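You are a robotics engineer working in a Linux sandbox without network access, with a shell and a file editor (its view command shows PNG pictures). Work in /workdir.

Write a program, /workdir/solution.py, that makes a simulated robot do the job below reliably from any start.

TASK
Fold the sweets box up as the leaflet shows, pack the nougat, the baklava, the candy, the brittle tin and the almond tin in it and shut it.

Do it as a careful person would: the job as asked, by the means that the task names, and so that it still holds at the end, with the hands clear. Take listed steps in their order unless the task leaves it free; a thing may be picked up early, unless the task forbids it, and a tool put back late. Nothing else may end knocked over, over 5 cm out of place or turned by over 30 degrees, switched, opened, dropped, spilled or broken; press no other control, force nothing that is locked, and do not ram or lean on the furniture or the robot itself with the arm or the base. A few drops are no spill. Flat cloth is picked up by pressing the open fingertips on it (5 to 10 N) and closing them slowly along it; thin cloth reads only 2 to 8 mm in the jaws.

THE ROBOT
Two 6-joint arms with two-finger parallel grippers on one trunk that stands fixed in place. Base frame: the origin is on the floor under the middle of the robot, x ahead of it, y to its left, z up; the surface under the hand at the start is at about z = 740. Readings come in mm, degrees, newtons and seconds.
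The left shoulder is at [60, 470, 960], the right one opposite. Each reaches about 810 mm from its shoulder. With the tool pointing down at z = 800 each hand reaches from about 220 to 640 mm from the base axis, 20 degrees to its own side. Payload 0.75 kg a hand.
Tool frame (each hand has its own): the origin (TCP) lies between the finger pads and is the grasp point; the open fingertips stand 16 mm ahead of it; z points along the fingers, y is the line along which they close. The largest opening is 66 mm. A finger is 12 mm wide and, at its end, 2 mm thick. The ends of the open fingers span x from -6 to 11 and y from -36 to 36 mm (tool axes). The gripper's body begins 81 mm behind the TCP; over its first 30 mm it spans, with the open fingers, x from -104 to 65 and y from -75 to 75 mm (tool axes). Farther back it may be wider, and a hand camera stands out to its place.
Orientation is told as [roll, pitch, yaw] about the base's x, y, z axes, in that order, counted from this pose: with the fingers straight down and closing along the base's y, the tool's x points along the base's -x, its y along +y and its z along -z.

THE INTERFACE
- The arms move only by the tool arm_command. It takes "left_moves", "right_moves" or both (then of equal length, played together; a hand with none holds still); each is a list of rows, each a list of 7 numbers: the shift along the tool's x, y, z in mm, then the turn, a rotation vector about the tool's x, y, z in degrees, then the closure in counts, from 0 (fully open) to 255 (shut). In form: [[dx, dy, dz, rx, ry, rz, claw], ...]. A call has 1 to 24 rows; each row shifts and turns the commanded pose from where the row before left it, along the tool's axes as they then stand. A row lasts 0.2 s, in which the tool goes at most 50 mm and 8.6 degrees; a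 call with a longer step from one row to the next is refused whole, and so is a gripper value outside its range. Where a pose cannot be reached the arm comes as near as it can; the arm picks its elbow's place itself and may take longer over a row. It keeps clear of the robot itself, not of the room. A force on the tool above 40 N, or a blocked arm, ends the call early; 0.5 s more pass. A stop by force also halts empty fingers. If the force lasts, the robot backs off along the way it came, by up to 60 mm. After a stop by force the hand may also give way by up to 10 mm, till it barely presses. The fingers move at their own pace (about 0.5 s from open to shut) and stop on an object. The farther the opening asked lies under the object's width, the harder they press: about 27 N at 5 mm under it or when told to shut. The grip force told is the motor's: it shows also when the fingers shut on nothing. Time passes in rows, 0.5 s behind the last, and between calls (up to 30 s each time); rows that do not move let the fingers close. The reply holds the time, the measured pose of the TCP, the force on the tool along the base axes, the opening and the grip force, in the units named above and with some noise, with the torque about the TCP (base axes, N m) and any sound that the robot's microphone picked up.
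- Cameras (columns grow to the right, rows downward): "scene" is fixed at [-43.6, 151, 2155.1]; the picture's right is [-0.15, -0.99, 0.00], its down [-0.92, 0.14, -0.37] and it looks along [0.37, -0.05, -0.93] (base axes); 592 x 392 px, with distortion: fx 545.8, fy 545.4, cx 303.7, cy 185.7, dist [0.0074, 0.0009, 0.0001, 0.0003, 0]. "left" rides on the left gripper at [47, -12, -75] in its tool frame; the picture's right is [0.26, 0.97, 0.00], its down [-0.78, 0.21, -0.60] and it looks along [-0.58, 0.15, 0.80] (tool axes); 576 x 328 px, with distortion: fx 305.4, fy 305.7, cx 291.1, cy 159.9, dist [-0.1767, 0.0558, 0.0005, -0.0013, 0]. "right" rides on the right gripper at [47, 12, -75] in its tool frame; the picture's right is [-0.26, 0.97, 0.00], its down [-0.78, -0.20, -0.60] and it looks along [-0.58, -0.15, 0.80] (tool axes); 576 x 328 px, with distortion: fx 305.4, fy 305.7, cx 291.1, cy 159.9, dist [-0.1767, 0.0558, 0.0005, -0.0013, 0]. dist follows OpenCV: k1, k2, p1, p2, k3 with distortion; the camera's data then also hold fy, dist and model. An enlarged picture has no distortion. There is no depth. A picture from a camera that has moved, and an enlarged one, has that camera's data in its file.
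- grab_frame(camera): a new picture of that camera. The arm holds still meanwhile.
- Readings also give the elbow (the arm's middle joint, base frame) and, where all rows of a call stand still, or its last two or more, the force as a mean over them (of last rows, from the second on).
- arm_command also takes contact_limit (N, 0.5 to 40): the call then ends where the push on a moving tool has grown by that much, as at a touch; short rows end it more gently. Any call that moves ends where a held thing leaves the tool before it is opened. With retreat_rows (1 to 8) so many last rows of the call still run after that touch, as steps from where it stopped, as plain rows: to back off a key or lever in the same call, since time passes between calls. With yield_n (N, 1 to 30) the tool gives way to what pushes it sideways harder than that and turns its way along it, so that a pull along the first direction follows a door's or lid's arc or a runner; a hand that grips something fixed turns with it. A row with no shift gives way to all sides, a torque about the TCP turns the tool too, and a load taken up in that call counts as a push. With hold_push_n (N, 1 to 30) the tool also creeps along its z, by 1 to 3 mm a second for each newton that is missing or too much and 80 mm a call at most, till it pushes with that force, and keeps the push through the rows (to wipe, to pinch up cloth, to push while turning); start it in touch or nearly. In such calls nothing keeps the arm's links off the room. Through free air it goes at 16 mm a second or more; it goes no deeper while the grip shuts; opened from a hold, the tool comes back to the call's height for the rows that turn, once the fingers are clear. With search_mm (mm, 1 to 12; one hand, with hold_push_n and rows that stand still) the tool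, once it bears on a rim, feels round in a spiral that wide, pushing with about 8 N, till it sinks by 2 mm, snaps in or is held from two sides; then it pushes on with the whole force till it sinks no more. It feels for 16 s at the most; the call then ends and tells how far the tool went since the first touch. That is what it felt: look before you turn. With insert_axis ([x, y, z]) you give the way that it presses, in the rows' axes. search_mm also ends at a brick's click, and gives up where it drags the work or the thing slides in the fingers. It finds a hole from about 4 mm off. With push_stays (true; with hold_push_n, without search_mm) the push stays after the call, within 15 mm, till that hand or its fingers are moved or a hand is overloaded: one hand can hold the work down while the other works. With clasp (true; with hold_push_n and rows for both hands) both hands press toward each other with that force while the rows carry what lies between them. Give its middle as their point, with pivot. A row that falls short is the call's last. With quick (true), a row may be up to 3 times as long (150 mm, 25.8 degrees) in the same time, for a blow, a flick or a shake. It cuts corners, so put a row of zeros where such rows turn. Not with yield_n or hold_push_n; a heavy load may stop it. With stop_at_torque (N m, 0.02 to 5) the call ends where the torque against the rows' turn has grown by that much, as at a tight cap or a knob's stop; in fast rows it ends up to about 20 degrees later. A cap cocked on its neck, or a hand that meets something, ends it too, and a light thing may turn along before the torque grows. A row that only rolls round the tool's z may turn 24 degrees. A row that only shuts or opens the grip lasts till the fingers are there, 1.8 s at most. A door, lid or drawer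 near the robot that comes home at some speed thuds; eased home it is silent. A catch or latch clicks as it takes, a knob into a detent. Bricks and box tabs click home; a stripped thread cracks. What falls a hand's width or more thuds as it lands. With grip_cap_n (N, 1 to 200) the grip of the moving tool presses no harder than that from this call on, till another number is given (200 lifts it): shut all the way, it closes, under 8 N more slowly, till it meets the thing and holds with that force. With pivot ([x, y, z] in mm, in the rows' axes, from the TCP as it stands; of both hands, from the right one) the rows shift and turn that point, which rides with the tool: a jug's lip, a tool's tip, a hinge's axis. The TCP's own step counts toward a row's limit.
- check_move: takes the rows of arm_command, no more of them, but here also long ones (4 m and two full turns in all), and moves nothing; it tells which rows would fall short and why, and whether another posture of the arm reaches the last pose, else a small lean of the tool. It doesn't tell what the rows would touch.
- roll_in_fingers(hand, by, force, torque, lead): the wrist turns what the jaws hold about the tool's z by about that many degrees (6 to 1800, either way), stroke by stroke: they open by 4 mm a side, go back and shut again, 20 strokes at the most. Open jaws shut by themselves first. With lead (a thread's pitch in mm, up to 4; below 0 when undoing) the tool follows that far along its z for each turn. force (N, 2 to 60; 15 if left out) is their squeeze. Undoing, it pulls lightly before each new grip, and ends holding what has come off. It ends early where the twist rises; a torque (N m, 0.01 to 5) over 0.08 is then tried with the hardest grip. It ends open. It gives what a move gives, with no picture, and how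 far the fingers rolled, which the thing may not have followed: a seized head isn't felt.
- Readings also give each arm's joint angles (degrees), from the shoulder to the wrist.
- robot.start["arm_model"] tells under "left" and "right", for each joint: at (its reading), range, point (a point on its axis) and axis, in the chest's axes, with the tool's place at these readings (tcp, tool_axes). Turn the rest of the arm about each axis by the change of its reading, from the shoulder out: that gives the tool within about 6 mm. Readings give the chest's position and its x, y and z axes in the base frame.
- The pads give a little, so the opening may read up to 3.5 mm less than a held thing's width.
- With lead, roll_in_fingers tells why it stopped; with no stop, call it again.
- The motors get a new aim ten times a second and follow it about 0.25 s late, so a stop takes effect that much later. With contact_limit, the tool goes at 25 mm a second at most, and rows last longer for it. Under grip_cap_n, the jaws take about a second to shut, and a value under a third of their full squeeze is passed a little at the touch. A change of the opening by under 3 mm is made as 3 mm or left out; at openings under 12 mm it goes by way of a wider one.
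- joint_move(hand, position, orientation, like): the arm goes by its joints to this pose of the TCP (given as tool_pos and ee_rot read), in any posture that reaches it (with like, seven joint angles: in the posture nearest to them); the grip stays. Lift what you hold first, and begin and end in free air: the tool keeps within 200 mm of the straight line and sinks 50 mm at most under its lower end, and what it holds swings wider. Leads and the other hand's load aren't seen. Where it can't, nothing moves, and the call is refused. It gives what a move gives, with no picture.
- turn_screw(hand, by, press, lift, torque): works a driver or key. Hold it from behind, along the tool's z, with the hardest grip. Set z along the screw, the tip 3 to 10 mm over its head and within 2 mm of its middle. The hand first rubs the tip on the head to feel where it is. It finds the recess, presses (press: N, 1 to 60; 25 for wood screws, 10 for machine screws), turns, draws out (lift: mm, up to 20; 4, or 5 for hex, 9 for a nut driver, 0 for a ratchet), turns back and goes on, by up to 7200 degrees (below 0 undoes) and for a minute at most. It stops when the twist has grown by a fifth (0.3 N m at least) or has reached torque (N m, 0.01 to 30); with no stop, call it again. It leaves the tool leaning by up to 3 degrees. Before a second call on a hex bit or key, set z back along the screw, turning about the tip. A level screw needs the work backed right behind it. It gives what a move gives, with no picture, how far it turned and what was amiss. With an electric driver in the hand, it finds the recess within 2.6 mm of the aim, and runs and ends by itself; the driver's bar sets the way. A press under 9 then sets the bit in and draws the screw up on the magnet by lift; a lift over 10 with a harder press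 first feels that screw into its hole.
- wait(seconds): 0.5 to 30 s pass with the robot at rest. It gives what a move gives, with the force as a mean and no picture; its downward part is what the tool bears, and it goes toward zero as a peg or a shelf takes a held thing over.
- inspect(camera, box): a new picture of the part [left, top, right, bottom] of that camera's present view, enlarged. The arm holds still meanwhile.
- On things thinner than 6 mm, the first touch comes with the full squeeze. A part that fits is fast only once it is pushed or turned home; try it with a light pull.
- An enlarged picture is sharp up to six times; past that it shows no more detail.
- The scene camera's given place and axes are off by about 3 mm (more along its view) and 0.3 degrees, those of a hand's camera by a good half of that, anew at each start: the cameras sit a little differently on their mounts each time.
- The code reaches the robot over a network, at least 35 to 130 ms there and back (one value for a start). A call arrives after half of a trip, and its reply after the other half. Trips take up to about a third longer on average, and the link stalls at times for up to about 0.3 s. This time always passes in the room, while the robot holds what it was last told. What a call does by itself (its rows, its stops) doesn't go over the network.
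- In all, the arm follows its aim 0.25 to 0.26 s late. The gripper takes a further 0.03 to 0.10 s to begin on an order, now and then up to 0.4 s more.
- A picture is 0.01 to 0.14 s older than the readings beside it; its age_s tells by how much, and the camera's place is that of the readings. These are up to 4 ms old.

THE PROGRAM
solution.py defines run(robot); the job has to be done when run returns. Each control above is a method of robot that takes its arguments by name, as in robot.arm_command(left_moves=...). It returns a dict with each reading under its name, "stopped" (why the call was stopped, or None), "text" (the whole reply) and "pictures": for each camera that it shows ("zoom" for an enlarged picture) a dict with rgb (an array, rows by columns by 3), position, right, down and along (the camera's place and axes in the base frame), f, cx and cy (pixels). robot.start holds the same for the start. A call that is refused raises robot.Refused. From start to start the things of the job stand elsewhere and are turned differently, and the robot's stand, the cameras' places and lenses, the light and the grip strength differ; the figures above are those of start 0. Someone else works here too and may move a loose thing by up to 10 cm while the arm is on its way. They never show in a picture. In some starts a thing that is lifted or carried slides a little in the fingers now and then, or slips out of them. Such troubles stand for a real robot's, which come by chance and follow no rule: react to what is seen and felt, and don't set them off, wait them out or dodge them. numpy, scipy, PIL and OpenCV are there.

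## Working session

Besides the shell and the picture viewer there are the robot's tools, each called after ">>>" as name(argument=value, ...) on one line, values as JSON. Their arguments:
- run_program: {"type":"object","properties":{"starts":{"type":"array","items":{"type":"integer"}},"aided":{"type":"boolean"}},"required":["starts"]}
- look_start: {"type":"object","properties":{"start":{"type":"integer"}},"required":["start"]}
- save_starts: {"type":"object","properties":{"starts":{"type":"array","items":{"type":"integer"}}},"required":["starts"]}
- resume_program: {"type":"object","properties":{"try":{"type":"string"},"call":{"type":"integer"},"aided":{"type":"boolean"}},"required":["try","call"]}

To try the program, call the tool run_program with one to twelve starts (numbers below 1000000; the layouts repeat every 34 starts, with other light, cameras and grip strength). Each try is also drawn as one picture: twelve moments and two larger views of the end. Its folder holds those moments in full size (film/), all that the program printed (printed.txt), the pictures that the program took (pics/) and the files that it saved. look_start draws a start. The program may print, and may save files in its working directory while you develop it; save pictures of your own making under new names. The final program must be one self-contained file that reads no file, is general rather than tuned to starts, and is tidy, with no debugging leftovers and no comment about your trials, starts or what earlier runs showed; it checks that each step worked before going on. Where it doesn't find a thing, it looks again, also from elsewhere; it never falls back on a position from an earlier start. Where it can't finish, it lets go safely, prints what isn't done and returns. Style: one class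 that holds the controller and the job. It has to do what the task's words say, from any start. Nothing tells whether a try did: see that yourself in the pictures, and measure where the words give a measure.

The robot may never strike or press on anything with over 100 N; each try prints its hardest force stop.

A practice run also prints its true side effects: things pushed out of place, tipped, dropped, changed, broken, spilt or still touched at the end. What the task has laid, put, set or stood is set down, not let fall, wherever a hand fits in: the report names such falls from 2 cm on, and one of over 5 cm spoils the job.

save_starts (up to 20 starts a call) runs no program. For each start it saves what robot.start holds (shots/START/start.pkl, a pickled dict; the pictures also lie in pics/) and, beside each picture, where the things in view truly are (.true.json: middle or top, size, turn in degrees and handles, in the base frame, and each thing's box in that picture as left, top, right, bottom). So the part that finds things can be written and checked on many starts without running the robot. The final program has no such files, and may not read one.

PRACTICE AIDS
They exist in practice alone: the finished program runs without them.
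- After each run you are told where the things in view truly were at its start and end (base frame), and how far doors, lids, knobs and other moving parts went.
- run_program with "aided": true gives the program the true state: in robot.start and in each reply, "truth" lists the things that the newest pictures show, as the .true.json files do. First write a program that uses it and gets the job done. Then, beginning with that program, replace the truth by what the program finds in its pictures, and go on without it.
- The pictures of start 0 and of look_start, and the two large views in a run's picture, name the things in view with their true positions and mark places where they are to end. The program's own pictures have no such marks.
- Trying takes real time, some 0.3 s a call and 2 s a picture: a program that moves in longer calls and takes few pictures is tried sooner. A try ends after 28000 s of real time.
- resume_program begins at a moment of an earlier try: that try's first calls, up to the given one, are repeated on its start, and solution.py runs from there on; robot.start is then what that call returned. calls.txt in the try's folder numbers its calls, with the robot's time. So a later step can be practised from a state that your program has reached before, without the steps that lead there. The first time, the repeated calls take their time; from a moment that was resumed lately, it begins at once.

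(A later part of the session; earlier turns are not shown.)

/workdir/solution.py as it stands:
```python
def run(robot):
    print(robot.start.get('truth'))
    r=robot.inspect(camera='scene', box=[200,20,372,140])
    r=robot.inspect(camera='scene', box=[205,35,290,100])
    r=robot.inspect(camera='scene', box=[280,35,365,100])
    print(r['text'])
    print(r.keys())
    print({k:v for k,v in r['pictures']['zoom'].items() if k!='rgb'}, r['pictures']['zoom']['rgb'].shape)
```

View /workdir/pics/m.png

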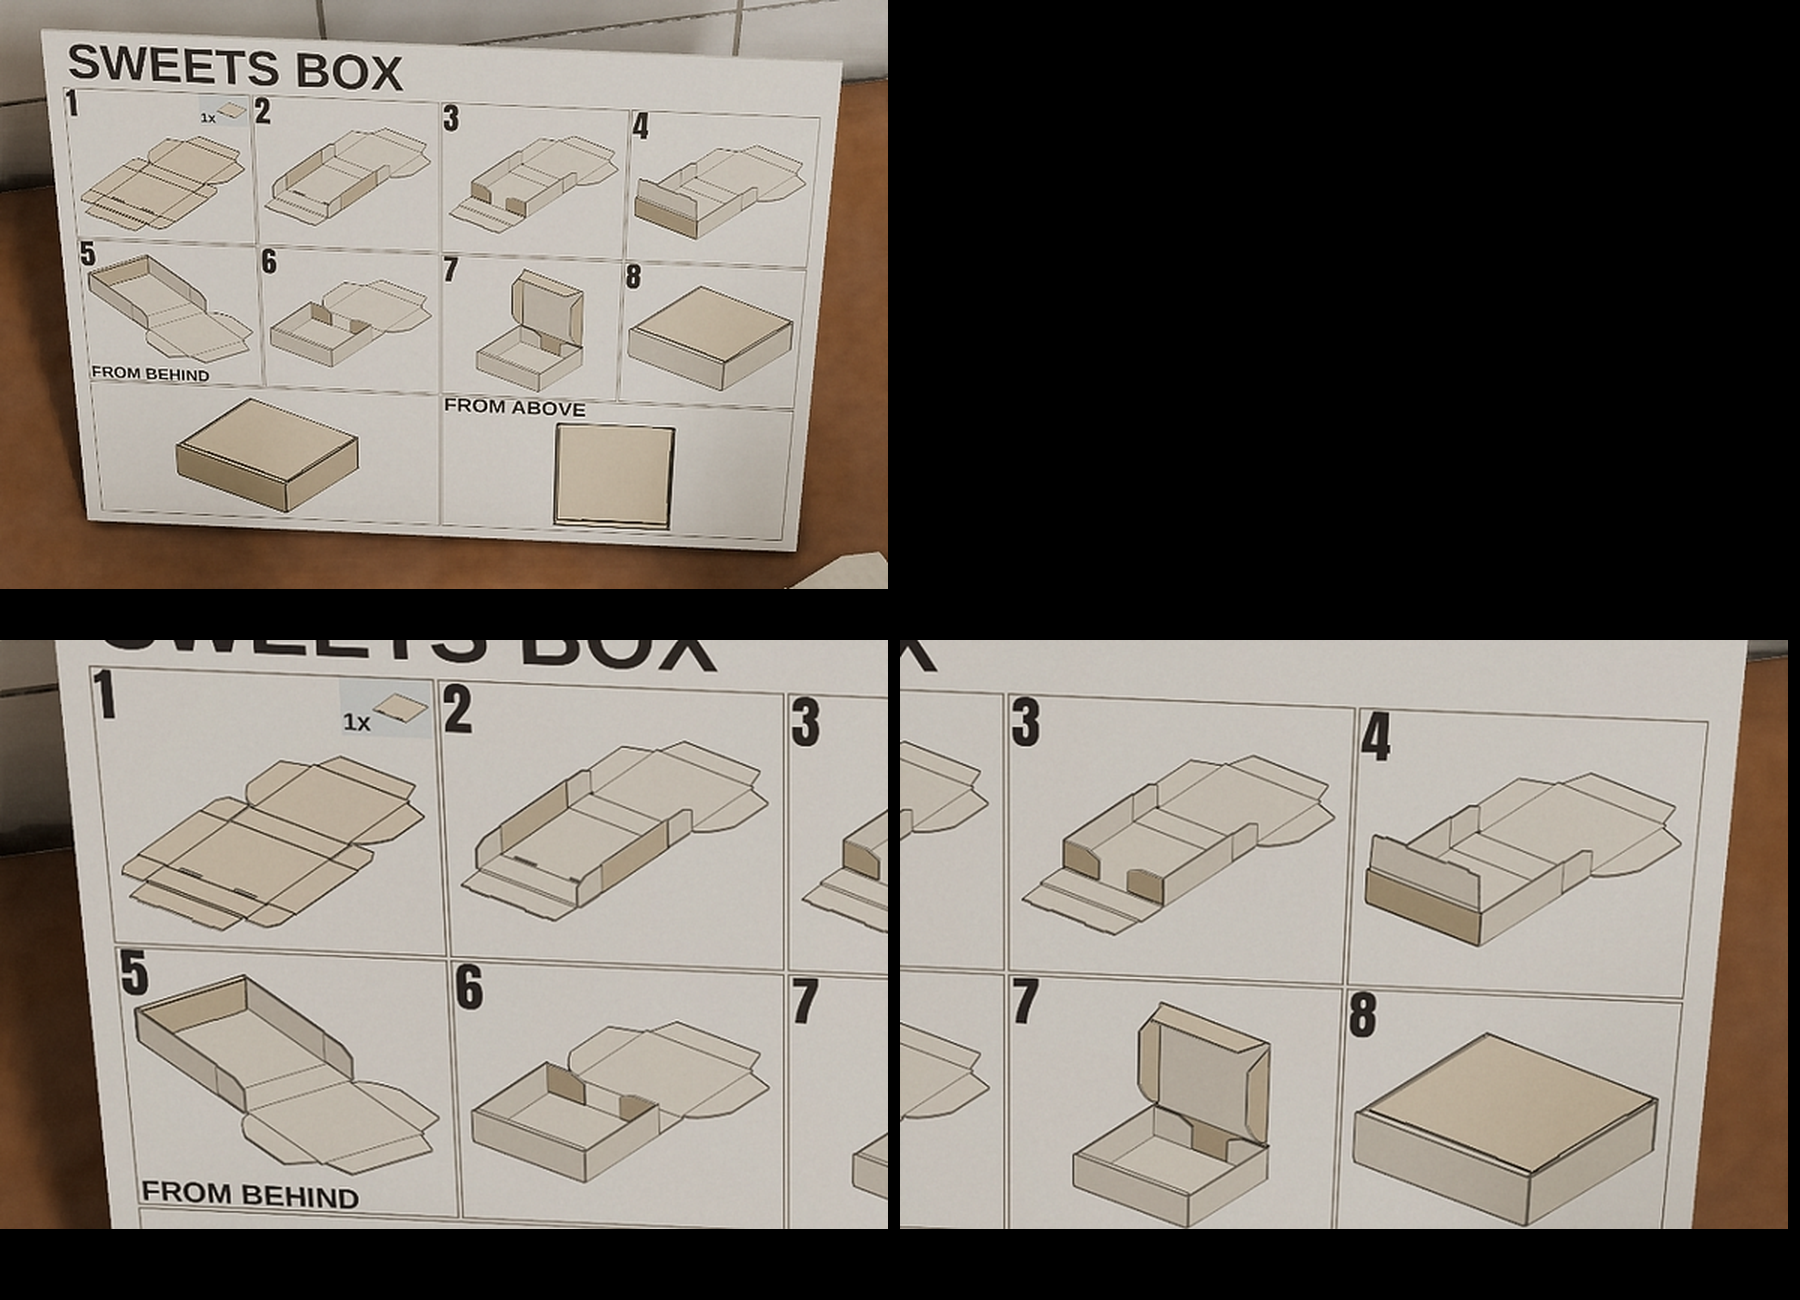

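>>> save_starts(starts=[20,21,22,23])

```text
shots/20: start.pkl, pics/000_scene.true.json, pics/000_right.true.json, pics/000_left.true.json
shots/21: start.pkl, pics/000_scene.true.json, pics/000_right.true.json, pics/000_left.true.json
shots/22: start.pkl, pics/000_scene.true.json, pics/000_right.true.json, pics/000_left.true.json
shots/23: start.pkl, pics/000_scene.true.json, pics/000_right.true.json, pics/000_left.true.json
```

```bash
cd /workdir; python3 - <<'E'
import json,glob,numpy as np,collections
acc=collections.defaultdict(list)
for i in range(20):
    T={}
    for c in ['scene','left','right']:
        for t in json.load(open(f'shots/{i}/pics/000_{c}.true.json'))['things']:
            T[t['name']]=t
    b=T['sweets box']
    a=np.radians(b['yaw']);R=np.array([[np.cos(a),-np.sin(a),0],[np.sin(a),np.cos(a),0],[0,0,1]]);c=np.array(b['centre'])
    for n,t in T.items():
        if n.startswith('sweets box ') and 'pivot' in t:
            acc[n].append(np.r_[R.T@(t['centre']-c),R.T@(t['pivot']-c),R.T@t['axis'],R.T@(t['handles'][0]-c) if 'handles' in t else [0,0,0], t['shut_open']])
        elif n.startswith('sweets box '):
            acc[n].append(np.r_[R.T@(t['top']-c),t['size']])
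    print(i,[n for n in T if not n.startswith('sweets box ')], len(T))
np.set_printoptions(precision=1,suppress=True,linewidth=200)
for n,v in acc.items(): print(n,len(v),np.mean(v,0))
E
python3 -c "
from PIL import Image
ims=[Image.open(f'shots/{i}/pics/000_scene.png') for i in range(12,24)]
W,H=ims[0].size
o=Image.new('RGB',(W*3,H*4))
for i,m in enumerate(ims): o.paste(m,((i%3)*W,(i//3)*H))
o.save('pics/m.png')
"
```

```text
0 ['sweets box', 'nougat', 'baklava', 'candy', 'brittle tin', 'almond tin'] 16
1 ['sweets box', 'nougat', 'baklava', 'candy', 'brittle tin', 'almond tin'] 16
2 ['sweets box', 'nougat', 'baklava', 'candy', 'brittle tin', 'almond tin'] 16
3 ['sweets box', 'nougat', 'baklava', 'candy', 'brittle tin', 'almond tin'] 16
4 ['sweets box', 'nougat', 'baklava', 'candy', 'brittle tin', 'almond tin'] 16
5 ['sweets box', 'nougat', 'baklava', 'candy', 'brittle tin', 'almond tin'] 16
6 ['sweets box', 'nougat', 'baklava', 'candy', 'brittle tin', 'almond tin'] 16
7 ['sweets box', 'nougat', 'baklava', 'candy', 'brittle tin', 'almond tin'] 16
8 ['sweets box', 'nougat', 'baklava', 'candy', 'brittle tin', 'almond tin'] 16
9 ['sweets box', 'nougat', 'baklava', 'candy', 'brittle tin', 'almond tin'] 16
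10 ['sweets box', 'nougat', 'baklava', 'candy', 'brittle tin', 'almond tin'] 16
11 ['sweets box', 'nougat', 'baklava', 'candy', 'brittle tin', 'almond tin'] 16
12 ['sweets box', 'nougat', 'baklava', 'candy', 'brittle tin', 'almond tin'] 16
13 ['sweets box', 'nougat', 'baklava', 'candy', 'brittle tin', 'almond tin'] 16
14 ['sweets box', 'nougat', 'baklava', 'candy', 'brittle tin', 'almond tin'] 16
15 ['sweets box', 'nougat', 'baklava', 'candy', 'brittle tin', 'almond tin'] 16
16 ['sweets box', 'nougat', 'baklava', 'candy', 'brittle tin', 'almond tin'] 16
17 ['sweets box', 'nougat', 'baklava', 'candy', 'brittle tin', 'almond tin'] 16
18 ['sweets box', 'nougat', 'baklava', 'candy', 'brittle tin', 'almond tin'] 16
19 ['sweets box', 'nougat', 'baklava', 'candy', 'brittle tin', 'almond tin'] 16
sweets box inside 20 [ -0.    1.8   1.9 141.  131. ]
sweets box lid 17 [ -0.4 213.4  -0.1  -0.2 134.2  -0.1   1.    0.    0.    0.    0.    0.   90.    0. ]
sweets box left lid wing 11 [ -99.2  216.4   -0.1  -79.9  213.3   -0.1   -0.     1.     0.  -114.1  227.9   -0.1   90.     0. ]
sweets box lid flap 13 [ -0.8 312.8   0.   -0.6 292.1   0.    1.    0.    0.   -0.7 326.2   0.   90.    0. ]
sweets box right lid wing 15 [ 98.4 216.9  -0.1  79.2 213.7  -0.1   0.   -1.    0.  112.9 228.5  -0.1  90.    0. ]
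sweets box back wall 16 [ -0.2 109.5   0.   -0.1  84.2   0.    1.    0.    0.    0.    0.    0.   90.    0. ]
sweets box left back ear 15 [-109.3  108.5    0.  -109.9   80.6    0.     1.     0.     0.   -99.3  130.     0.    90.     0. ]
sweets box left side 17 [-109.2   -0.1    0.   -84.     0.1    0.    -0.     1.     0.     0.     0.     0.    90.     0. ]
sweets box right back ear 9 [108.8 109.3   0.  109.4  81.2   0.    1.    0.    0.  104.3 130.7   0.   90.    0. ]
sweets box left front ear 16 [-108.7 -110.1    0.  -109.6  -80.9    0.    -1.    -0.     0.   -98.7 -132.8    0.    90.     0. ]
sweets box front wall 15 [   0.2 -109.3    0.     0.4  -83.9    0.    -1.    -0.     0.     0.     0.     0.    90.     0. ]
sweets box wall top 13 [   0.4 -137.5    0.     0.4 -133.9    0.    -1.    -0.     0.     0.     0.     0.    90.     0. ]
sweets box inner wall 10 [   0.5 -165.5    0.     0.3 -140.7    0.    -1.    -0.     0.     0.5 -182.1    0.    90.     0. ]
sweets box right front ear 6 [ 109.3 -109.6    0.   109.9  -80.1    0.    -1.    -0.     0.   105.1 -132.4    0.    90.     0. ]
sweets box right side 7 [109.3   0.4   0.   83.9   0.4   0.    0.   -1.    0.    0.    0.    0.   90.    0. ]
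```

View /workdir/pics/m.png

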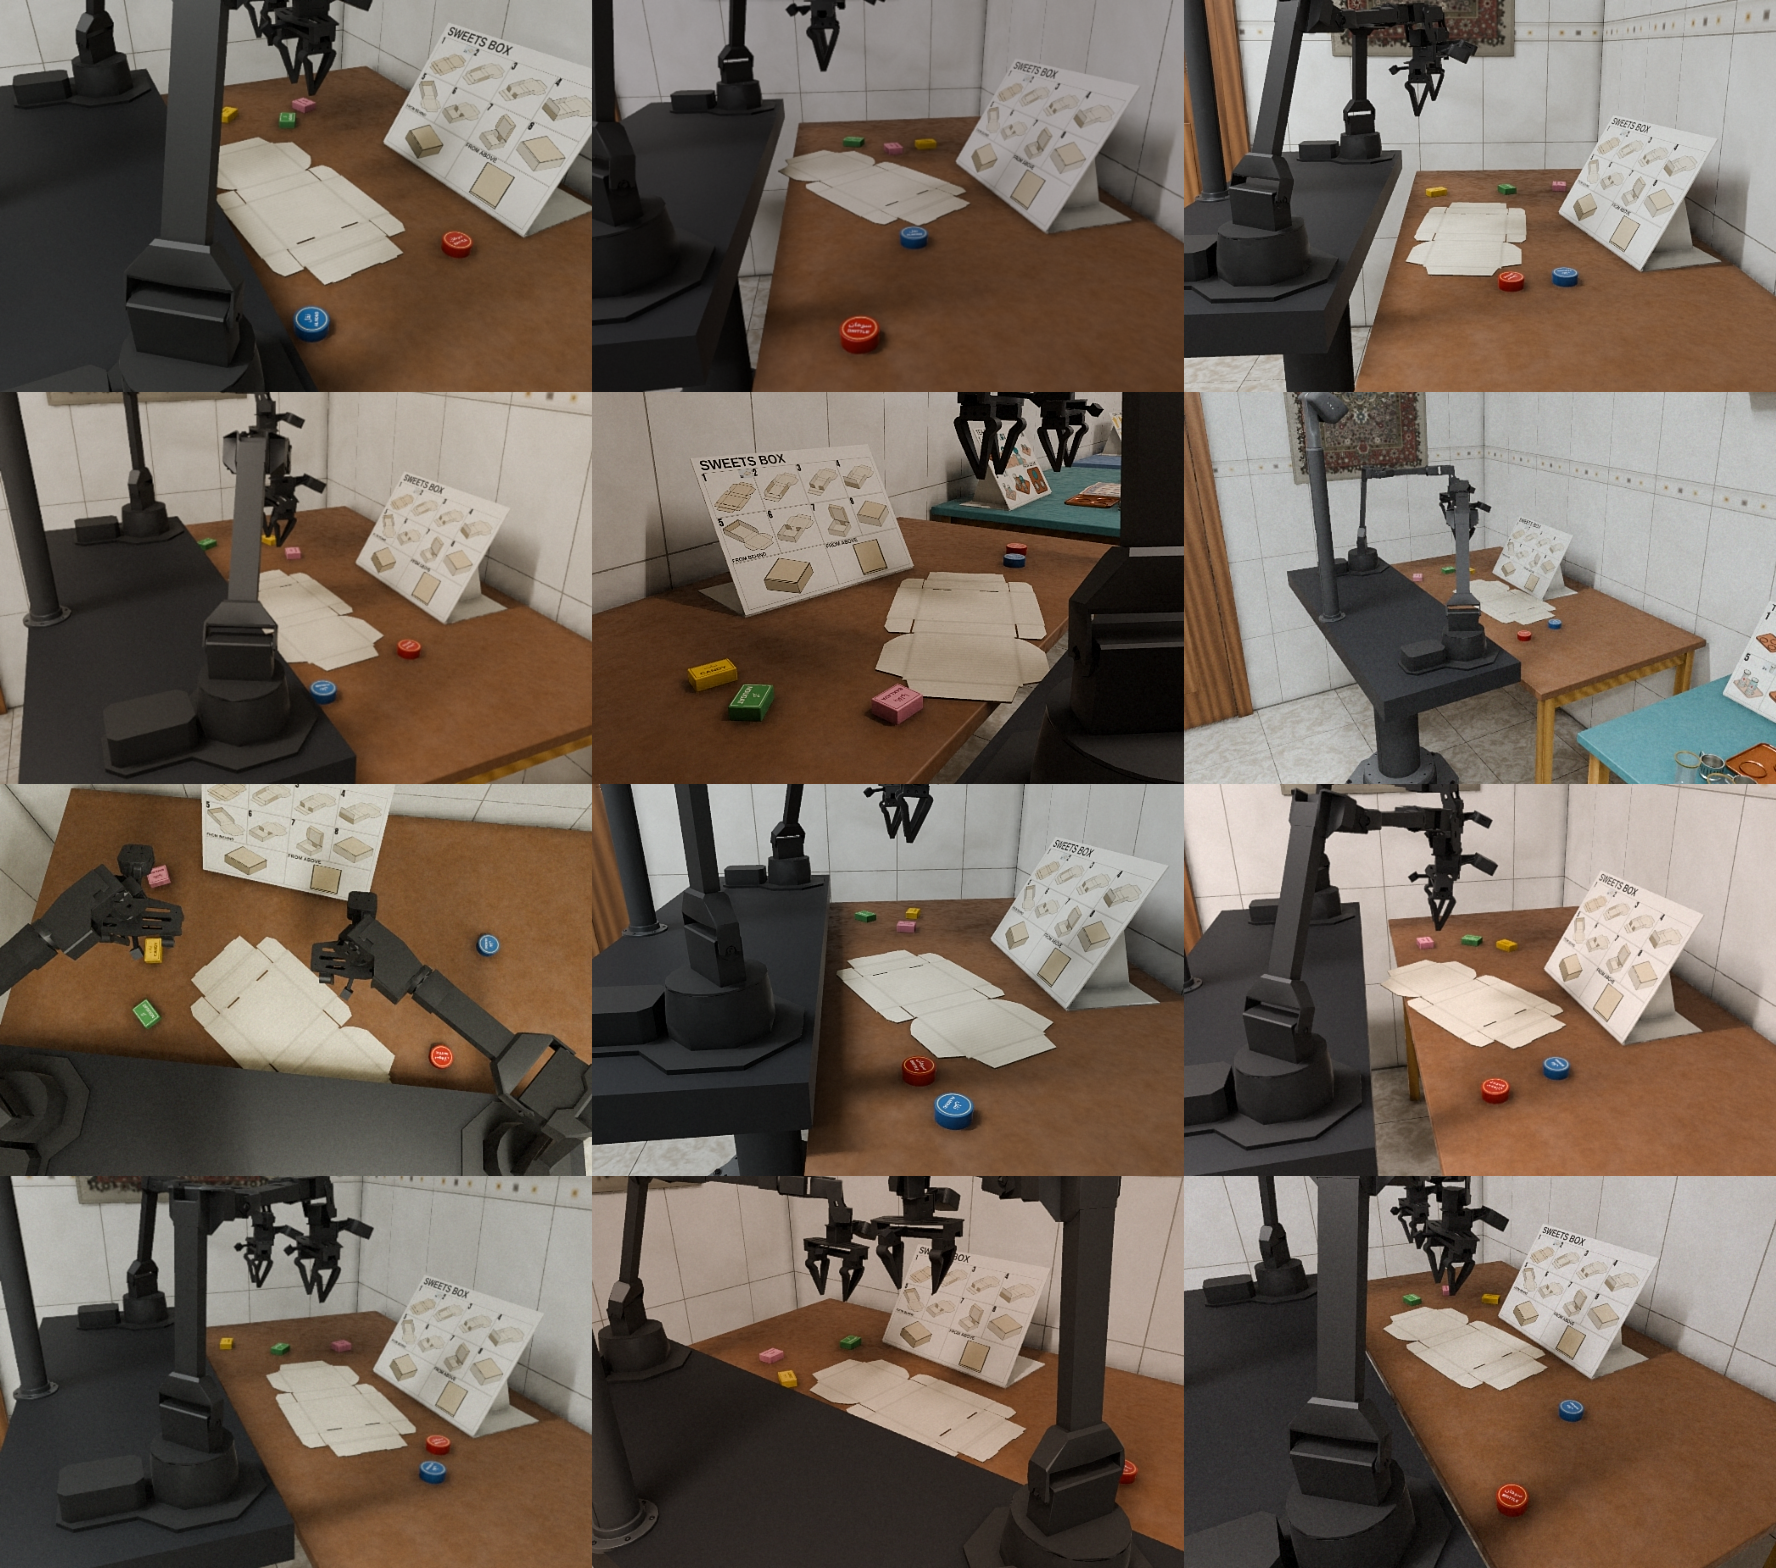

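View /workdir/runs/003_start0/film.png

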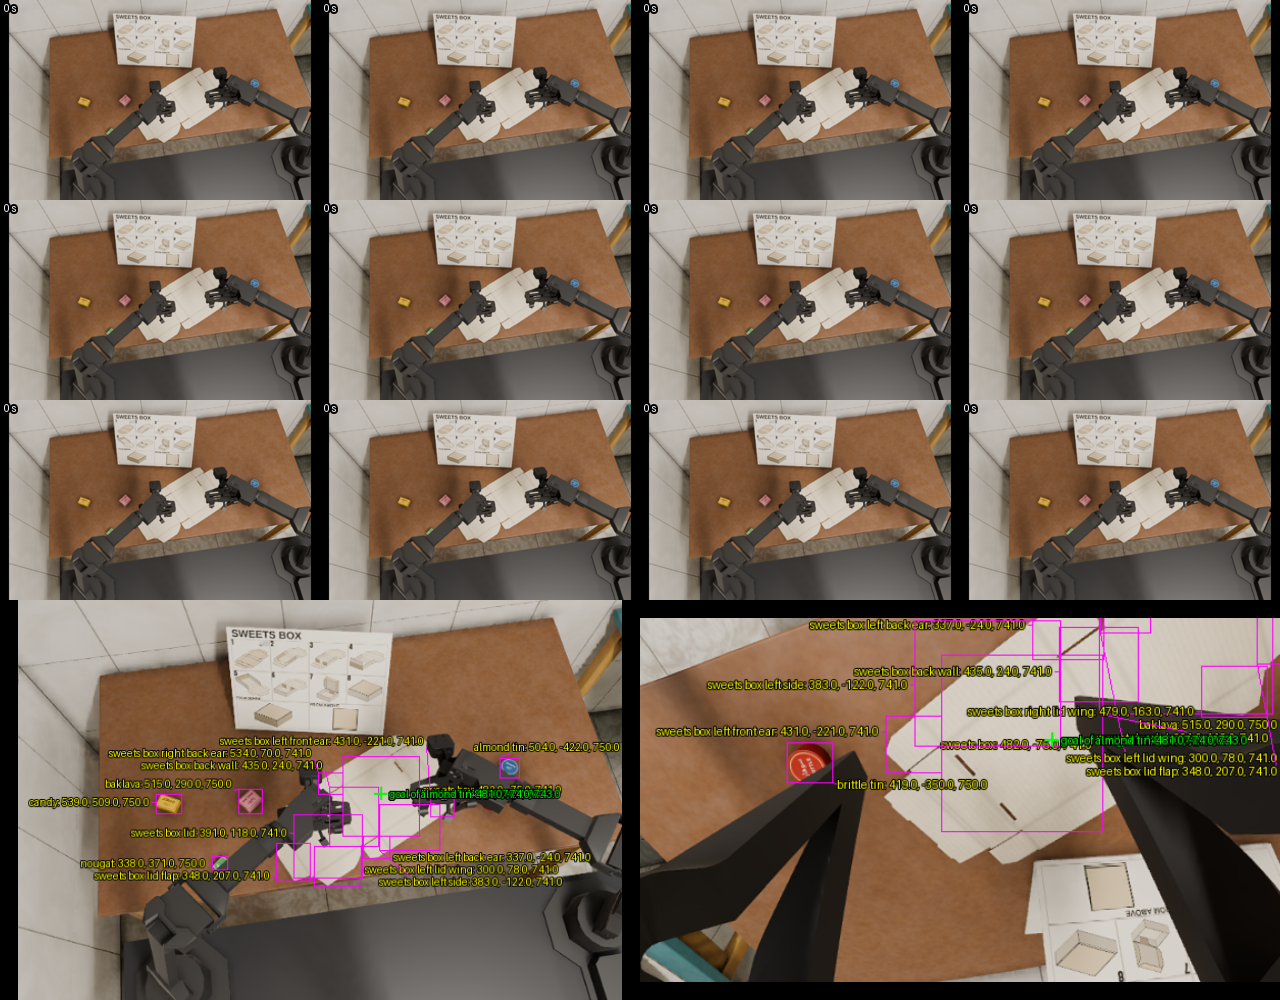

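```bash
cd /workdir; python3 - <<'E'
import pickle,numpy as np
np.set_printoptions(precision=2,suppress=True,linewidth=200)
for i in range(24):
    d=pickle.load(open(f'shots/{i}/start.pkl','rb'))
    print(i,d['left_tool_pos'],d['left_ee_rot'],d['right_tool_pos'],d['right_ee_rot'],d['chest position'],d['left_gripper_width'], d['pictures']['scene']['position'],d['pictures']['scene']['f'],d['pictures']['left']['f'],d['pictures']['left']['dist'][:2],d['pictures']['left']['rgb'].shape)
E
python3 -c "import numpy,scipy,cv2,PIL;print(numpy.__version__,scipy.__version__,cv2.__version__,PIL.__version__)"; python3 -c "import matplotlib" ; python3 -c "import mujoco"; which gcc g++ cc
```

```text
0 [327.3, 133.6, 983.7] [1.0, 0.8, -0.1] [325.9, -136.8, 1034.2] [-1.0, 0.7, 0.2] [-0.0, 0.1, 960.1] 66.1 [ -43.6  151.  2155.1] 545.8 305.4 [-0.18  0.06] (328, 576, 3)
1 [318.7, 153.9, 1051.1] [0.9, 0.7, -0.2] [329.6, -126.7, 1006.7] [-1.0, 0.8, 0.2] [0.0, -0.1, 960.0] 65.9 [  10.9 -725.5 1215.4] 545.8 305.4 [-0.18  0.06] (328, 576, 3)
2 [345.6, 73.6, 1029.3] [1.1, 0.8, -0.2] [376.0, -180.3, 1002.6] [-0.8, 0.9, 0.2] [-0.1, -0.1, 960.1] 65.9 [ 106.5 -894.9 1301.4] 427.9 305.4 [-0.18  0.06] (328, 576, 3)
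3 [326.7, 135.7, 1045.1] [0.9, 0.7, -0.2] [369.1, -194.5, 1006.6] [-0.8, 1.0, 0.1] [0.2, 0.2, 960.2] 65.9 [ 124.9 -855.8 1202.5] 545.8 305.4 [-0.18  0.06] (328, 576, 3)
4 [342.6, 84.3, 1007.9] [1.0, 0.9, -0.2] [359.7, -211.6, 977.1] [-0.7, 0.8, 0.1] [-0.0, 0.1, 960.0] 66.0 [  31.9  349.1 2104.4] 502.9 305.4 [-0.18  0.06] (328, 576, 3)
5 [322.3, 146.0, 1050.5] [1.0, 0.8, -0.2] [328.2, -130.4, 1050.4] [-1.0, 0.7, 0.2] [0.1, 0.0, 960.0] 66.1 [  58.8  807.8 1261.4] 500.5 305.4 [-0.18  0.06] (328, 576, 3)
6 [318.8, 154.0, 1024.1] [0.9, 0.8, -0.1] [324.2, -138.8, 998.8] [-0.7, 0.9, 0.3] [-0.0, 0.1, 960.0] 66.1 [ 257.1 -920.8 1161.6] 470.1 305.4 [-0.18  0.06] (328, 576, 3)
7 [272.3, 99.8, 1064.8] [1.0, 0.6, -0.2] [332.8, -118.1, 1044.0] [-0.9, 0.8, 0.3] [0.1, 0.2, 959.9] 65.9 [ 221.1 -908.4 1226.8] 532.6 305.4 [-0.18  0.06] (328, 576, 3)
8 [387.4, 221.0, 994.8] [0.7, 1.1, -0.2] [330.7, -122.6, 1017.9] [-0.9, 0.6, 0.2] [-0.1, -0.0, 960.0] 66.0 [-272.9 -579.  1285.6] 545.8 305.4 [-0.18  0.06] (328, 576, 3)
9 [381.5, 170.5, 992.4] [0.8, 0.9, -0.2] [322.8, -142.6, 1019.2] [-1.0, 0.7, 0.3] [0.2, 0.1, 959.9] 66.1 [  50.6 -867.5 1206. ] 456.3 305.4 [-0.18  0.06] (328, 576, 3)
10 [339.7, 700.8, 1020.5] [-0.9, 1.3, 0.2] [323.9, -141.2, 1013.5] [-0.9, 0.7, 0.2] [-0.1, 0.1, 960.1] 65.9 [-358.6 -424.7 1209.6] 460.8 305.4 [-0.18  0.06] (328, 576, 3)
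11 [305.3, 179.6, 1068.5] [0.9, 0.8, -0.2] [346.0, -63.3, 978.9] [-1.1, 0.8, 0.4] [-0.1, -0.0, 960.1] 65.9 [ 495.4 -921.1 1068.5] 489.9 305.4 [-0.18  0.06] (328, 576, 3)
12 [376.3, 182.5, 1008.8] [0.9, 0.8, -0.1] [339.7, -92.9, 1011.1] [-1.1, 0.9, 0.4] [-0.0, -0.1, 960.1] 65.9 [  24.1 -816.8 1293.5] 519.4 305.4 [-0.18  0.06] (328, 576, 3)
13 [329.8, 127.5, 1040.9] [1.0, 0.9, -0.2] [321.5, -146.5, 1046.0] [-0.9, 0.7, 0.2] [0.1, 0.1, 960.1] 65.9 [  315.2 -1007.3  1145.2] 467.4 305.4 [-0.18  0.06] (328, 576, 3)
14 [307.4, 176.3, 1065.7] [0.9, 0.8, -0.1] [277.8, -78.2, 1051.3] [-1.1, 0.7, 0.4] [-0.0, 0.0, 960.1] 66.1 [  353.8 -1290.4  1177.4] 545.8 305.4 [-0.18  0.06] (328, 576, 3)
15 [355.8, 265.9, 1044.7] [0.7, 0.9, -0.1] [286.6, -4.6, 942.7] [-1.2, 0.6, 0.5] [-0.1, -0.1, 960.1] 65.9 [ -121.  -1109.2  1349.3] 545.8 305.4 [-0.18  0.06] (328, 576, 3)
16 [323.2, 144.3, 1025.0] [1.0, 0.8, -0.1] [321.5, -146.1, 1003.9] [-1.0, 0.7, 0.2] [-0.1, -0.0, 960.1] 66.0 [  22.6  807.2 1105.1] 545.8 305.4 [-0.18  0.06] (328, 576, 3)
17 [409.4, 294.6, 1058.7] [0.6, 1.0, 0.0] [285.6, -39.9, 1053.5] [-1.1, 0.6, 0.5] [-0.0, 0.1, 960.0] 66.0 [ -617.1 -1768.1  1594.3] 545.8 305.4 [-0.18  0.06] (328, 576, 3)
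18 [345.3, 235.8, 1071.5] [0.7, 0.9, -0.2] [329.4, -125.6, 1011.5] [-1.0, 0.8, 0.3] [0.1, -0.0, 960.1] 66.0 [  43.3  -68.3 1875.4] 506.8 305.4 [-0.18  0.06] (328, 576, 3)
19 [340.6, 94.9, 1032.3] [1.1, 0.8, -0.2] [339.4, -244.3, 1065.4] [-0.8, 0.9, 0.1] [-0.2, -0.1, 960.2] 66.1 [  224.2 -1058.7  1150.2] 488.2 305.4 [-0.18  0.06] (328, 576, 3)
20 [412.6, 240.6, 1018.2] [0.7, 1.0, -0.2] [338.3, -97.9, 978.9] [-1.0, 0.8, 0.4] [-0.1, 0.1, 960.1] 65.9 [  189.9 -1184.3  1313.7] 545.8 305.4 [-0.18  0.06] (328, 576, 3)
21 [327.7, 131.5, 1014.3] [1.0, 0.8, -0.2] [358.3, -214.6, 1062.3] [-0.8, 0.9, 0.3] [-0.1, -0.2, 960.0] 66.1 [  -27.5 -1210.6  1324.4] 545.8 305.4 [-0.18  0.06] (328, 576, 3)
22 [330.8, 124.6, 994.6] [1.0, 0.8, -0.3] [259.6, -127.3, 1071.3] [-1.0, 0.7, 0.2] [-0.0, 0.0, 960.0] 66.1 [-379.2 -568.  1282.5] 490.5 305.4 [-0.18  0.06] (328, 576, 3)
23 [404.0, 283.8, 983.8] [0.5, 1.0, -0.2] [336.7, -103.8, 994.1] [-1.1, 0.7, 0.3] [-0.1, -0.1, 960.0] 65.9 [  43.4 -829.1 1259.6] 417.9 305.4 [-0.18  0.06] (328, 576, 3)
2.3.5 1.16.1 4.12.0 12.3.0Traceback (most recent call last):
  File "<string>", line 1, in <module>
    import matplotlib
ModuleNotFoundError: No module named 'matplotlib'
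which: no gcc in (/usr/local/sbin:/usr/local/bin:/usr/sbin:/usr/bin:/sbin:/bin)
which: no g++ in (/usr/local/sbin:/usr/local/bin:/usr/sbin:/usr/bin:/sbin:/bin)
which: no cc in (/usr/local/sbin:/usr/local/bin:/usr/sbin:/usr/bin:/sbin:/bin)
```

```bash
mkdir -p /workdir/dev; cd /workdir; cat > dev/kin.py <<'E'
import numpy as np, cv2
from scipy.spatial.transform import Rotation as Rot
np.set_printoptions(precision=2,suppress=True,linewidth=200)
DOWN=np.diag([-1.,1.,-1.])
SH={'left':np.array([60.,470,960]),'right':np.array([60.,-470,960])}
SG={'left':np.array([-1.,1,1,-1,1,-1]),'right':np.ones(6)}
def rx(a):
    c,s=np.cos(np.radians(a)),np.sin(np.radians(a));return np.array([[1,0,0],[0,c,-s],[0,s,c]])
def ry(a):
    c,s=np.cos(np.radians(a)),np.sin(np.radians(a));return np.array([[c,0,s],[0,1,0],[-s,0,c]])
def rz(a):
    c,s=np.cos(np.radians(a)),np.sin(np.radians(a));return np.array([[c,-s,0],[s,c,0],[0,0,1]])
def unit(v):
    v=np.asarray(v,float);return v/np.linalg.norm(v)
def T(R=np.eye(3),p=(0,0,0)):
    M=np.eye(4);M[:3,:3]=R;M[:3,3]=p;return M
def inv(M):
    return T(M[:3,:3].T,-M[:3,:3].T@M[:3,3])
def rv(R): return Rot.from_matrix(R).as_rotvec(degrees=True)
def vr(v): return Rot.from_rotvec(np.asarray(v,float),degrees=True).as_matrix()
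def read_pose(r,h):
    return T(Rot.from_euler('xyz',r[h+'_ee_rot'],degrees=True).as_matrix()@DOWN,r[h+'_tool_pos'])
def read_q(r,h):
    q=np.array(r[h+'_joint angles'],float);return q[[0,1,3,4,5,6]]
TOOL=np.array([[0,0,1.],[0,1,0],[-1,0,0]])
def chain(h,q):
    q=np.asarray(q)*SG[h]
    R1=rz(q[0]);R2=R1@ry(q[1]);e=SH[h]+R2@[59.55,0,300];R3=R2@ry(q[2]-90)
    w=e+R3@[300,0,0];R4=R3@rx(q[3]);R5=R4@ry(q[4]);R6=R5@rx(q[5])
    p=w+R6@[199.7,0,0]
    axes=np.array([R1[:,2],R2[:,1],R3[:,1],R4[:,0],R5[:,1],R6[:,0]])*SG[h][:,None]
    pts=np.array([SH[h],SH[h],e,w,w,w])
    return T(R6@TOOL,p),axes,pts
def fk(h,q): return chain(h,q)[0]
def ik(h,M,flip=False):
    R6=M[:3,:3]@TOOL.T;w=M[:3,3]-199.7*R6[:,0]-SH[h]
    q1=np.degrees(np.arctan2(w[1],w[0]));r=np.hypot(w[0],w[1]);d=np.hypot(r,w[2]);L=np.hypot(59.55,300)
    if d>L+300: return None
    a=np.degrees(np.arccos((L*L+d*d-9e4)/(2*L*d)));el=np.degrees(np.arctan2(w[2],r))
    off=np.degrees(np.arctan2(59.55,300));q2=90-el-a-off
    q3=180-np.degrees(np.arccos((L*L+9e4-d*d)/(600*L)))+off
    W=(rz(q1)@ry(q2+q3-90)).T@R6
    s=-1 if flip else 1
    q5=s*np.degrees(np.arccos(np.clip(W[0,0],-1,1)));q4=np.degrees(np.arctan2(s*W[1,0],-s*W[2,0]));q6=np.degrees(np.arctan2(s*W[0,1],s*W[0,2]))
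    return np.array([q1,q2,q3,q4,q5,q6])*SG[h]
def aim(z,x):
    z=unit(z);x=np.asarray(x,float);x=unit(x-z*(x@z));return np.c_[x,np.cross(z,x),z]
def ori(head,tilt,roll=0):
    """fingers leaning by tilt from straight down toward heading; roll about tool z"""
    return rz(head)@ry(-tilt)@DOWN@rz(roll)
def project(pic,P,Tc=None):
    if Tc is None: Tc=campose(pic)
    X=(np.asarray(P,float)-Tc[:3,3])@Tc[:3,:3]
    x,y=X[...,0]/X[...,2],X[...,1]/X[...,2]
    if 'dist' in pic:
        k1,k2,p1,p2,k3=pic['dist'];r2=x*x+y*y;f=1+k1*r2+k2*r2*r2+k3*r2**3
        x,y=x*f+2*p1*x*y+p2*(r2+2*x*x),y*f+p1*(r2+2*y*y)+2*p2*x*y
    return np.stack([x*pic['f']+pic['cx'],y*pic.get('fy',pic['f'])+pic['cy']],-1)
def campose(pic):
    U,_,V=np.linalg.svd(np.c_[pic['right'],pic['down'],pic['along']]);return T(U@V,pic['position'])
if __name__=='__main__':
    import pickle
    for i in range(6):
        d=pickle.load(open(f'/workdir/shots/{i}/start.pkl','rb'))
        for h in SH:
            q=np.array(d['arm_model'][h]['at'])[[0,1,3,4,5,6]];M=read_pose(d,h);E=inv(fk(h,q))@M
            C=inv(M)@campose(d['pictures'][h])
            print(h,E[:3,3],rv(E[:3,:3]),ik(h,M)-q,C[:3,3],rv(C[:3,:3]))
E
python3 dev/kin.py
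cat > dev/base.py <<'E'
import pickle,time
class Bot:
    def __init__(s,robot):
        s.r=robot;s.last=robot.start;s.log=[]
        s.cmd={h:read_pose(s.last,h) for h in SH};s.claw={h:(0 if s.last[h+'_gripper_width']>60 else 255) for h in SH}
    def call(s,name,**k):
        r=getattr(s.r,name)(**k)
        if 'left_tool_pos' in r: s.last=r
        s.log.append((name,k,{a:b for a,b in r.items()},{h:s.cmd[h].copy() for h in SH}))
        return r
    def pose(s,h): return read_pose(s.last,h)
    def rows(s,h,M,n,claw):
        A=s.cmd[h];out=[];w=rv(A[:3,:3].T@M[:3,:3]);prev=A
        for i in range(1,n+1):
            B=T(A[:3,:3]@vr(w*i/n),A[:3,3]+(M[:3,3]-A[:3,3])*i/n);D=inv(prev)@B;prev=B
            out.append([*map(float,D[:3,3]),*map(float,rv(D[:3,:3])),claw])
        s.cmd[h]=M.copy();return out
    def go(s,step=35,turn=7,still=0,claw=None,opt={},**tg):
        n=1
        for h,M in tg.items():
            D=inv(s.cmd[h])@M;n=max(n,int(np.ceil(np.linalg.norm(D[:3,3])/step)),int(np.ceil(np.linalg.norm(rv(D[:3,:3]))/turn)))
            if claw is not None: s.claw[h]=claw
        R={h+'_moves':s.rows(h,M,n,s.claw[h])+[[0,0,0,0,0,0,s.claw[h]]]*still for h,M in tg.items()}
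        for i in range(0,n+still,24):
            r=s.call('arm_command',**{k:v[i:i+24] for k,v in R.items()},**opt)
            if r['stopped']: print('STOP',r['stopped']);break
        return r
    def err(s,h):
        M=s.pose(h);C=s.cmd[h];return np.r_[M[:3,3]-C[:3,3],rv(M[:3,:3]@C[:3,:3].T)]
    def save(s): pickle.dump(s.log,open('log.pkl','wb'))
E
cat > dev/e1.py <<'E'
def run(robot):
    import os;print(os.getcwd(),os.listdir('.'),os.path.exists('/workdir/dev'))
    b=Bot(robot)
    for i in range(3):
        r=b.go(left=b.cmd['left'],right=b.cmd['right'],still=2)
        print(b.err('left'),b.err('right'))
    print(r['text']);print(r.keys())
    b.go(left=T(ori(0,0),[350,480,1000]),right=T(ori(0,0),[350,-480,1000]),still=2)
    print(b.err('left'),b.err('right'))
    for box in ([240,120,440,290],[340,120,440,190],[340,170,440,240],[290,150,390,220],[290,200,390,270],[245,180,345,250],[245,220,345,290]):
        b.call('inspect',camera='scene',box=box)
    b.call('grab_frame',camera='scene')
    b.go(left=T(ori(-90,80),[400,60,900]),right=T(ori(90,45),[400,-100,900]),still=2)
    print(b.err('left'),b.err('right'))
    for c in('scene','left','right'): b.call('grab_frame',camera=c)
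    b.call('inspect',camera='scene',box=[270,150,390,250])
    b.save()
E
cat > mk.sh <<'E'
#!/bin/bash
cd /workdir; (sed '/^if __name__/,$d' dev/kin.py; for f in "$@"; do cat dev/$f.py; done) > solution.py; python3 -c "import ast;ast.parse(open('solution.py').read())"
E
chmod +x mk.sh; ./mk.sh base e1
```

```text
left [0.   0.1  0.18] [-0.05 -0.03 -0.07] [ 0.02  0.    0.03 -0.06 -0.01  0.1 ] [ 46.63 -13.26 -75.7 ] [-31.04 -24.    72.46]
right [-0.02 -0.12 -0.02] [ 0.   -0.05  0.07] [ 0.01 -0.04  0.05 -0.04 -0.04  0.08] [ 47.67  12.76 -75.06] [-25.55 -33.38 100.78]
left [-0.17  0.04  0.08] [ 0.01 -0.09 -0.05] [ 0.01 -0.03  0.06 -0.06 -0.1   0.05] [ 46.28 -11.87 -75.64] [-31.19 -23.88  72.45]
right [-0.15  0.17  0.06] [0.02 0.   0.08] [ 0.    0.06 -0.08 -0.01  0.04  0.09] [ 47.6   11.36 -74.75] [-25.8  -33.33 100.77]
left [-0.    0.06  0.09] [ 0.01 -0.04 -0.04] [ 0.01 -0.04  0.09 -0.03 -0.08  0.04] [ 46.1  -12.41 -75.32] [-31.05 -23.87  72.57]
right [-0.21 -0.1   0.13] [-0.01 -0.07  0.08] [-0.01 -0.02  0.05 -0.04 -0.09  0.07] [ 47.84  12.12 -75.13] [-25.49 -33.28 100.85]
left [-0.09  0.16  0.05] [ 0.03 -0.05 -0.04] [-0.01 -0.05  0.08 -0.02 -0.08  0.03] [ 46.28 -12.07 -75.44] [-31.17 -23.89  72.44]
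right [ 0.01 -0.05  0.03] [-0.05 -0.01  0.09] [-0.02 -0.04  0.06  0.04 -0.06  0.07] [ 47.39  11.64 -74.85] [-25.7  -33.38 100.73]
left [0.04 0.11 0.01] [ 0.04 -0.03 -0.06] [-0.   -0.07  0.11 -0.   -0.09  0.06] [ 46.74 -13.54 -75.52] [-31.09 -23.97  72.45]
right [ 0.27 -0.16  0.06] [-0.01 -0.06  0.07] [ 0.02 -0.09  0.13 -0.03 -0.1   0.1 ] [ 47.52  13.17 -74.91] [-25.56 -33.39 100.74]
left [-0.22  0.14 -0.01] [-0.03 -0.08 -0.04] [ 0.   -0.02  0.02 -0.08 -0.03  0.04] [ 46.31 -12.35 -75.29] [-31.02 -24.01  72.35]
right [-0.1  -0.11  0.03] [ 0.03 -0.07  0.04] [ 0.01 -0.02  0.04 -0.07 -0.04  0.05] [ 47.57  11.66 -75.04] [-25.62 -33.4  100.72]
```

>>> run_program(starts=[0], aided=true)

```text
start 0: the program ran to its end; ended at 12 s after 17 calls; force stops 0; side effects: none; picture: runs/005_start0/film.png
truly, at the start (base frame, mm): sweets box middle [482.0, -75.0, 741.0], turned 25.0 degrees; nougat middle [338.0, 371.0, 750.0], turned -142.0 degrees; sweets box inside top [481.0, -74.0, 743.0], turned 25.0 degrees; baklava middle [515.0, 290.0, 750.0], turned 128.0 degrees; candy middle [539.0, 509.0, 750.0], turned 62.0 degrees; brittle tin middle [419.0, -350.0, 750.0], turned 176.0 degrees; almond tin middle [504.0, -422.0, 750.0], turned 51.0 degrees; sweets box lid middle [391.0, 118.0, 741.0], turned to 0.0 degrees (shut 90.0, open 0.0); sweets box left lid wing middle [300.0, 78.0, 741.0], turned to 0.0 degrees (shut 90.0, open 0.0); sweets box lid flap middle [348.0, 207.0, 741.0], turned to 0.0 degrees (shut 90.0, open 0.0); sweets box right lid wing middle [479.0, 163.0, 741.0], turned to 0.0 degrees (shut 90.0, open 0.0); sweets box back wall middle [435.0, 24.0, 741.0], turned to -0.0 degrees (shut 90.0, open 0.0); sweets box left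 back ear middle [337.0, -24.0, 741.0], turned to 0.0 degrees (shut 90.0, open 0.0); sweets box left side middle [383.0, -122.0, 741.0], turned to 0.0 degrees (shut 90.0, open 0.0); sweets box right back ear middle [534.0, 70.0, 741.0], turned to 0.0 degrees (shut 90.0, open 0.0); sweets box left front ear middle [431.0, -221.0, 741.0], turned to -0.0 degrees (shut 90.0, open 0.0)
truly, at the end (base frame, mm): sweets box middle [482.0, -75.0, 741.0], turned 25.0 degrees; nougat middle [338.0, 371.0, 750.0], turned -142.0 degrees; sweets box inside top [481.0, -74.0, 743.0], turned 25.0 degrees; baklava middle [515.0, 290.0, 750.0], turned 128.0 degrees; candy middle [539.0, 509.0, 750.0], turned 62.0 degrees; brittle tin middle [419.0, -350.0, 750.0], turned 176.0 degrees; almond tin middle [504.0, -422.0, 750.0], turned 51.0 degrees; sweets box back wall middle [435.0, 24.0, 741.0], turned to -0.0 degrees (shut 90.0, open 0.0); sweets box left side middle [383.0, -122.0, 741.0], turned to 0.0 degrees (shut 90.0, open 0.0); sweets box lid middle [391.0, 118.0, 741.0], turned to 0.0 degrees (shut 90.0, open 0.0); sweets box left lid wing middle [300.0, 78.0, 741.0], turned to 0.0 degrees (shut 90.0, open 0.0); sweets box left back ear middle [337.0, -24.0, 741.0], turned to 0.0 degrees (shut 90.0, open 0.0); sweets box right lid wing middle [479.0, 163.0, 741.0], turned to 0.0 degrees (shut 90.0, open 0.0); sweets box right back ear middle [534.0, 70.0, 741.0], turned to 0.0 degrees (shut 90.0, open 0.0); sweets box front wall middle [529.0, -174.0, 741.0], turned to -0.0 degrees (shut 90.0, open 0.0); sweets box lid flap middle [348.0, 207.0, 741.0], turned to 0.0 degrees (shut 90.0, open 0.0)
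truly, parts that move: sweets box lid turns from 90 (shut) to 0 (open) degrees: 0 at the start, 0 to 0 on the way, 0 at the end; sweets box left lid wing turns from 90 (shut) to 0 (open) degrees: 0 at the start, 0 to 0 on the way, 0 at the end; sweets box lid flap turns from 90 (shut) to 0 (open) degrees: 0 at the start, 0 to 0 on the way, 0 at the end; sweets box right lid wing turns from 90 (shut) to 0 (open) degrees: 0 at the start, 0 to 0 on the way, 0 at the end; sweets box back wall turns from 90 (shut) to 0 (open) degrees: -0 at the start, -0 to -0 on the way, -0 at the end; sweets box left back ear turns from 90 (shut) to 0 (open) degrees: 0 at the start, 0 to 0 on the way, 0 at the end; sweets box left side turns from 90 (shut) to 0 (open) degrees: 0 at the start, 0 to 0 on the way, 0 at the end; sweets box right back ear turns from 90 (shut) to 0 (open) degrees: 0 at the start, 0 to 0 on the way, 0 at the end
/workdir/runs/005_start0 ['.link', 'solution.py', 'printed.txt', 'pics'] True
[ 0.   0.   0.  -0.1  0.   0. ] [-0.4 -0.5  0.1 -0.2  0.1  0. ]
[ 0.   0.   0.  -0.1  0.   0. ] [-0.4 -0.5  0.1 -0.2  0.1  0. ]
[ 0.   0.   0.  -0.1  0.   0. ] [-0.3 -0.4  0.2 -0.1  0.1  0. ]
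clock: 3.6
left_tool_pos: [327.3, 133.6, 983.7]
left_ee_rot: [0.9, 0.8, -0.1]
left_contact_force: [0.2, -0.2, -0.6]
left_mean force: [0.07, -0.66, 0.17]
left_torque: [-0.01, 0.01, 0.01]
left_gripper_width: 66.1
left_finger_force: 0.2
left_joint angles: [51.5, 15.6, 0.0, 83.8, 0.1, 81.8, 51.3]
left_elbow: [146.0, 362.0, 1232.9]
right_tool_pos: [325.6, -137.2, 1034.4]
right_ee_rot: [-1.1, 0.8, 0.2]
right_contact_force: [-1.1, -1.2, -1.2]
right_mean force: [-0.8, -1.22, -0.72]
right_torque: [0.02, -0.04, 0.01]
right_gripper_width: 66.1
right_finger_force: 0.1
right_joint angles: [51.4, 14.1, 0.0, 76.4, 0.0, 91.0, 51.2]
right_elbow: [142.1, -368.1, 1236.0]
left joints allow a turn about the tool's z of: [220.0, -120.0]
right joints allow a turn about the tool's z of: [120.0, -220.0]
chest position: [-0.0, 0.1, 960.1]
chest axes: [[1.0, 0.0, 0.0], [0.0, 1.0, 0.0], [0.0, 0.0, 1.0]]
dict_keys(['stopped', 'text', 'clock', 'left_tool_pos', 'left_ee_rot', 'left_contact_force', 'left_mean force', 'left_torque', 'left_gripper_width', 'left_finger_force', 'left_joint angles', 'left_elbow', 'right_tool_pos', 'right_ee_rot', 'right_contact_force', 'right_mean force', 'right_torque', 'right_gripper_width', 'right_finger_force', 'right_joint angles', 'right_elbow', "left joints allow a turn about the tool's z of", "right joints allow a turn about the tool's z of", 'chest position', 'chest axes', 'truth', 'pictures'])
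[ 1.8 -1.7 -2.4 -1.   0.5 -0.1] [ 1.1 -2.5 -0.1  0.7 -0.1  0.1]
[-0.3   0.7   3.   -0.02  0.54  0.25] [-0.9  -2.5   1.6   0.    0.07 -0.13]
```

```bash
cd /workdir; ls runs/005_start0/pics | grep png | tr '\n' ' '; cat > dev/mont.py <<'E'
import sys,glob
from PIL import Image,ImageDraw
def mont(files,cols=3,scale=1.0,out='/workdir/pics/m.png'):
    ims=[(f if not isinstance(f,str) else Image.open(f).convert('RGB')) for f in files]
    W=int(max(m.width for m in ims)*scale);H=int(max(m.height for m in ims)*scale)
    o=Image.new('RGB',(W*cols,H*((len(ims)+cols-1)//cols)))
    for i,(m,f) in enumerate(zip(ims,files)):
        m=m.resize((int(m.width*scale),int(m.height*scale)),Image.LANCZOS)
        if isinstance(f,str): ImageDraw.Draw(m).text((3,3),f.split('/')[-1],fill=(0,255,255))
        o.paste(m,((i%cols)*W,(i//cols)*H))
    o.save(out)
if __name__=='__main__':
    mont(sys.argv[3:],int(sys.argv[1]),float(sys.argv[2]))
E
python3 dev/mont.py 3 1 runs/005_start0/pics/*zoom.png $(ls runs/005_start0/pics/*{scene,left,right}.png | sort | tail -4)
```

```text
000_left.png 000_right.png 000_scene.png 006_zoom.png 007_zoom.png 008_zoom.png 009_zoom.png 010_zoom.png 011_zoom.png 012_zoom.png 013_scene.png 015_scene.png 016_left.png 017_right.png 018_zoom.png 
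```

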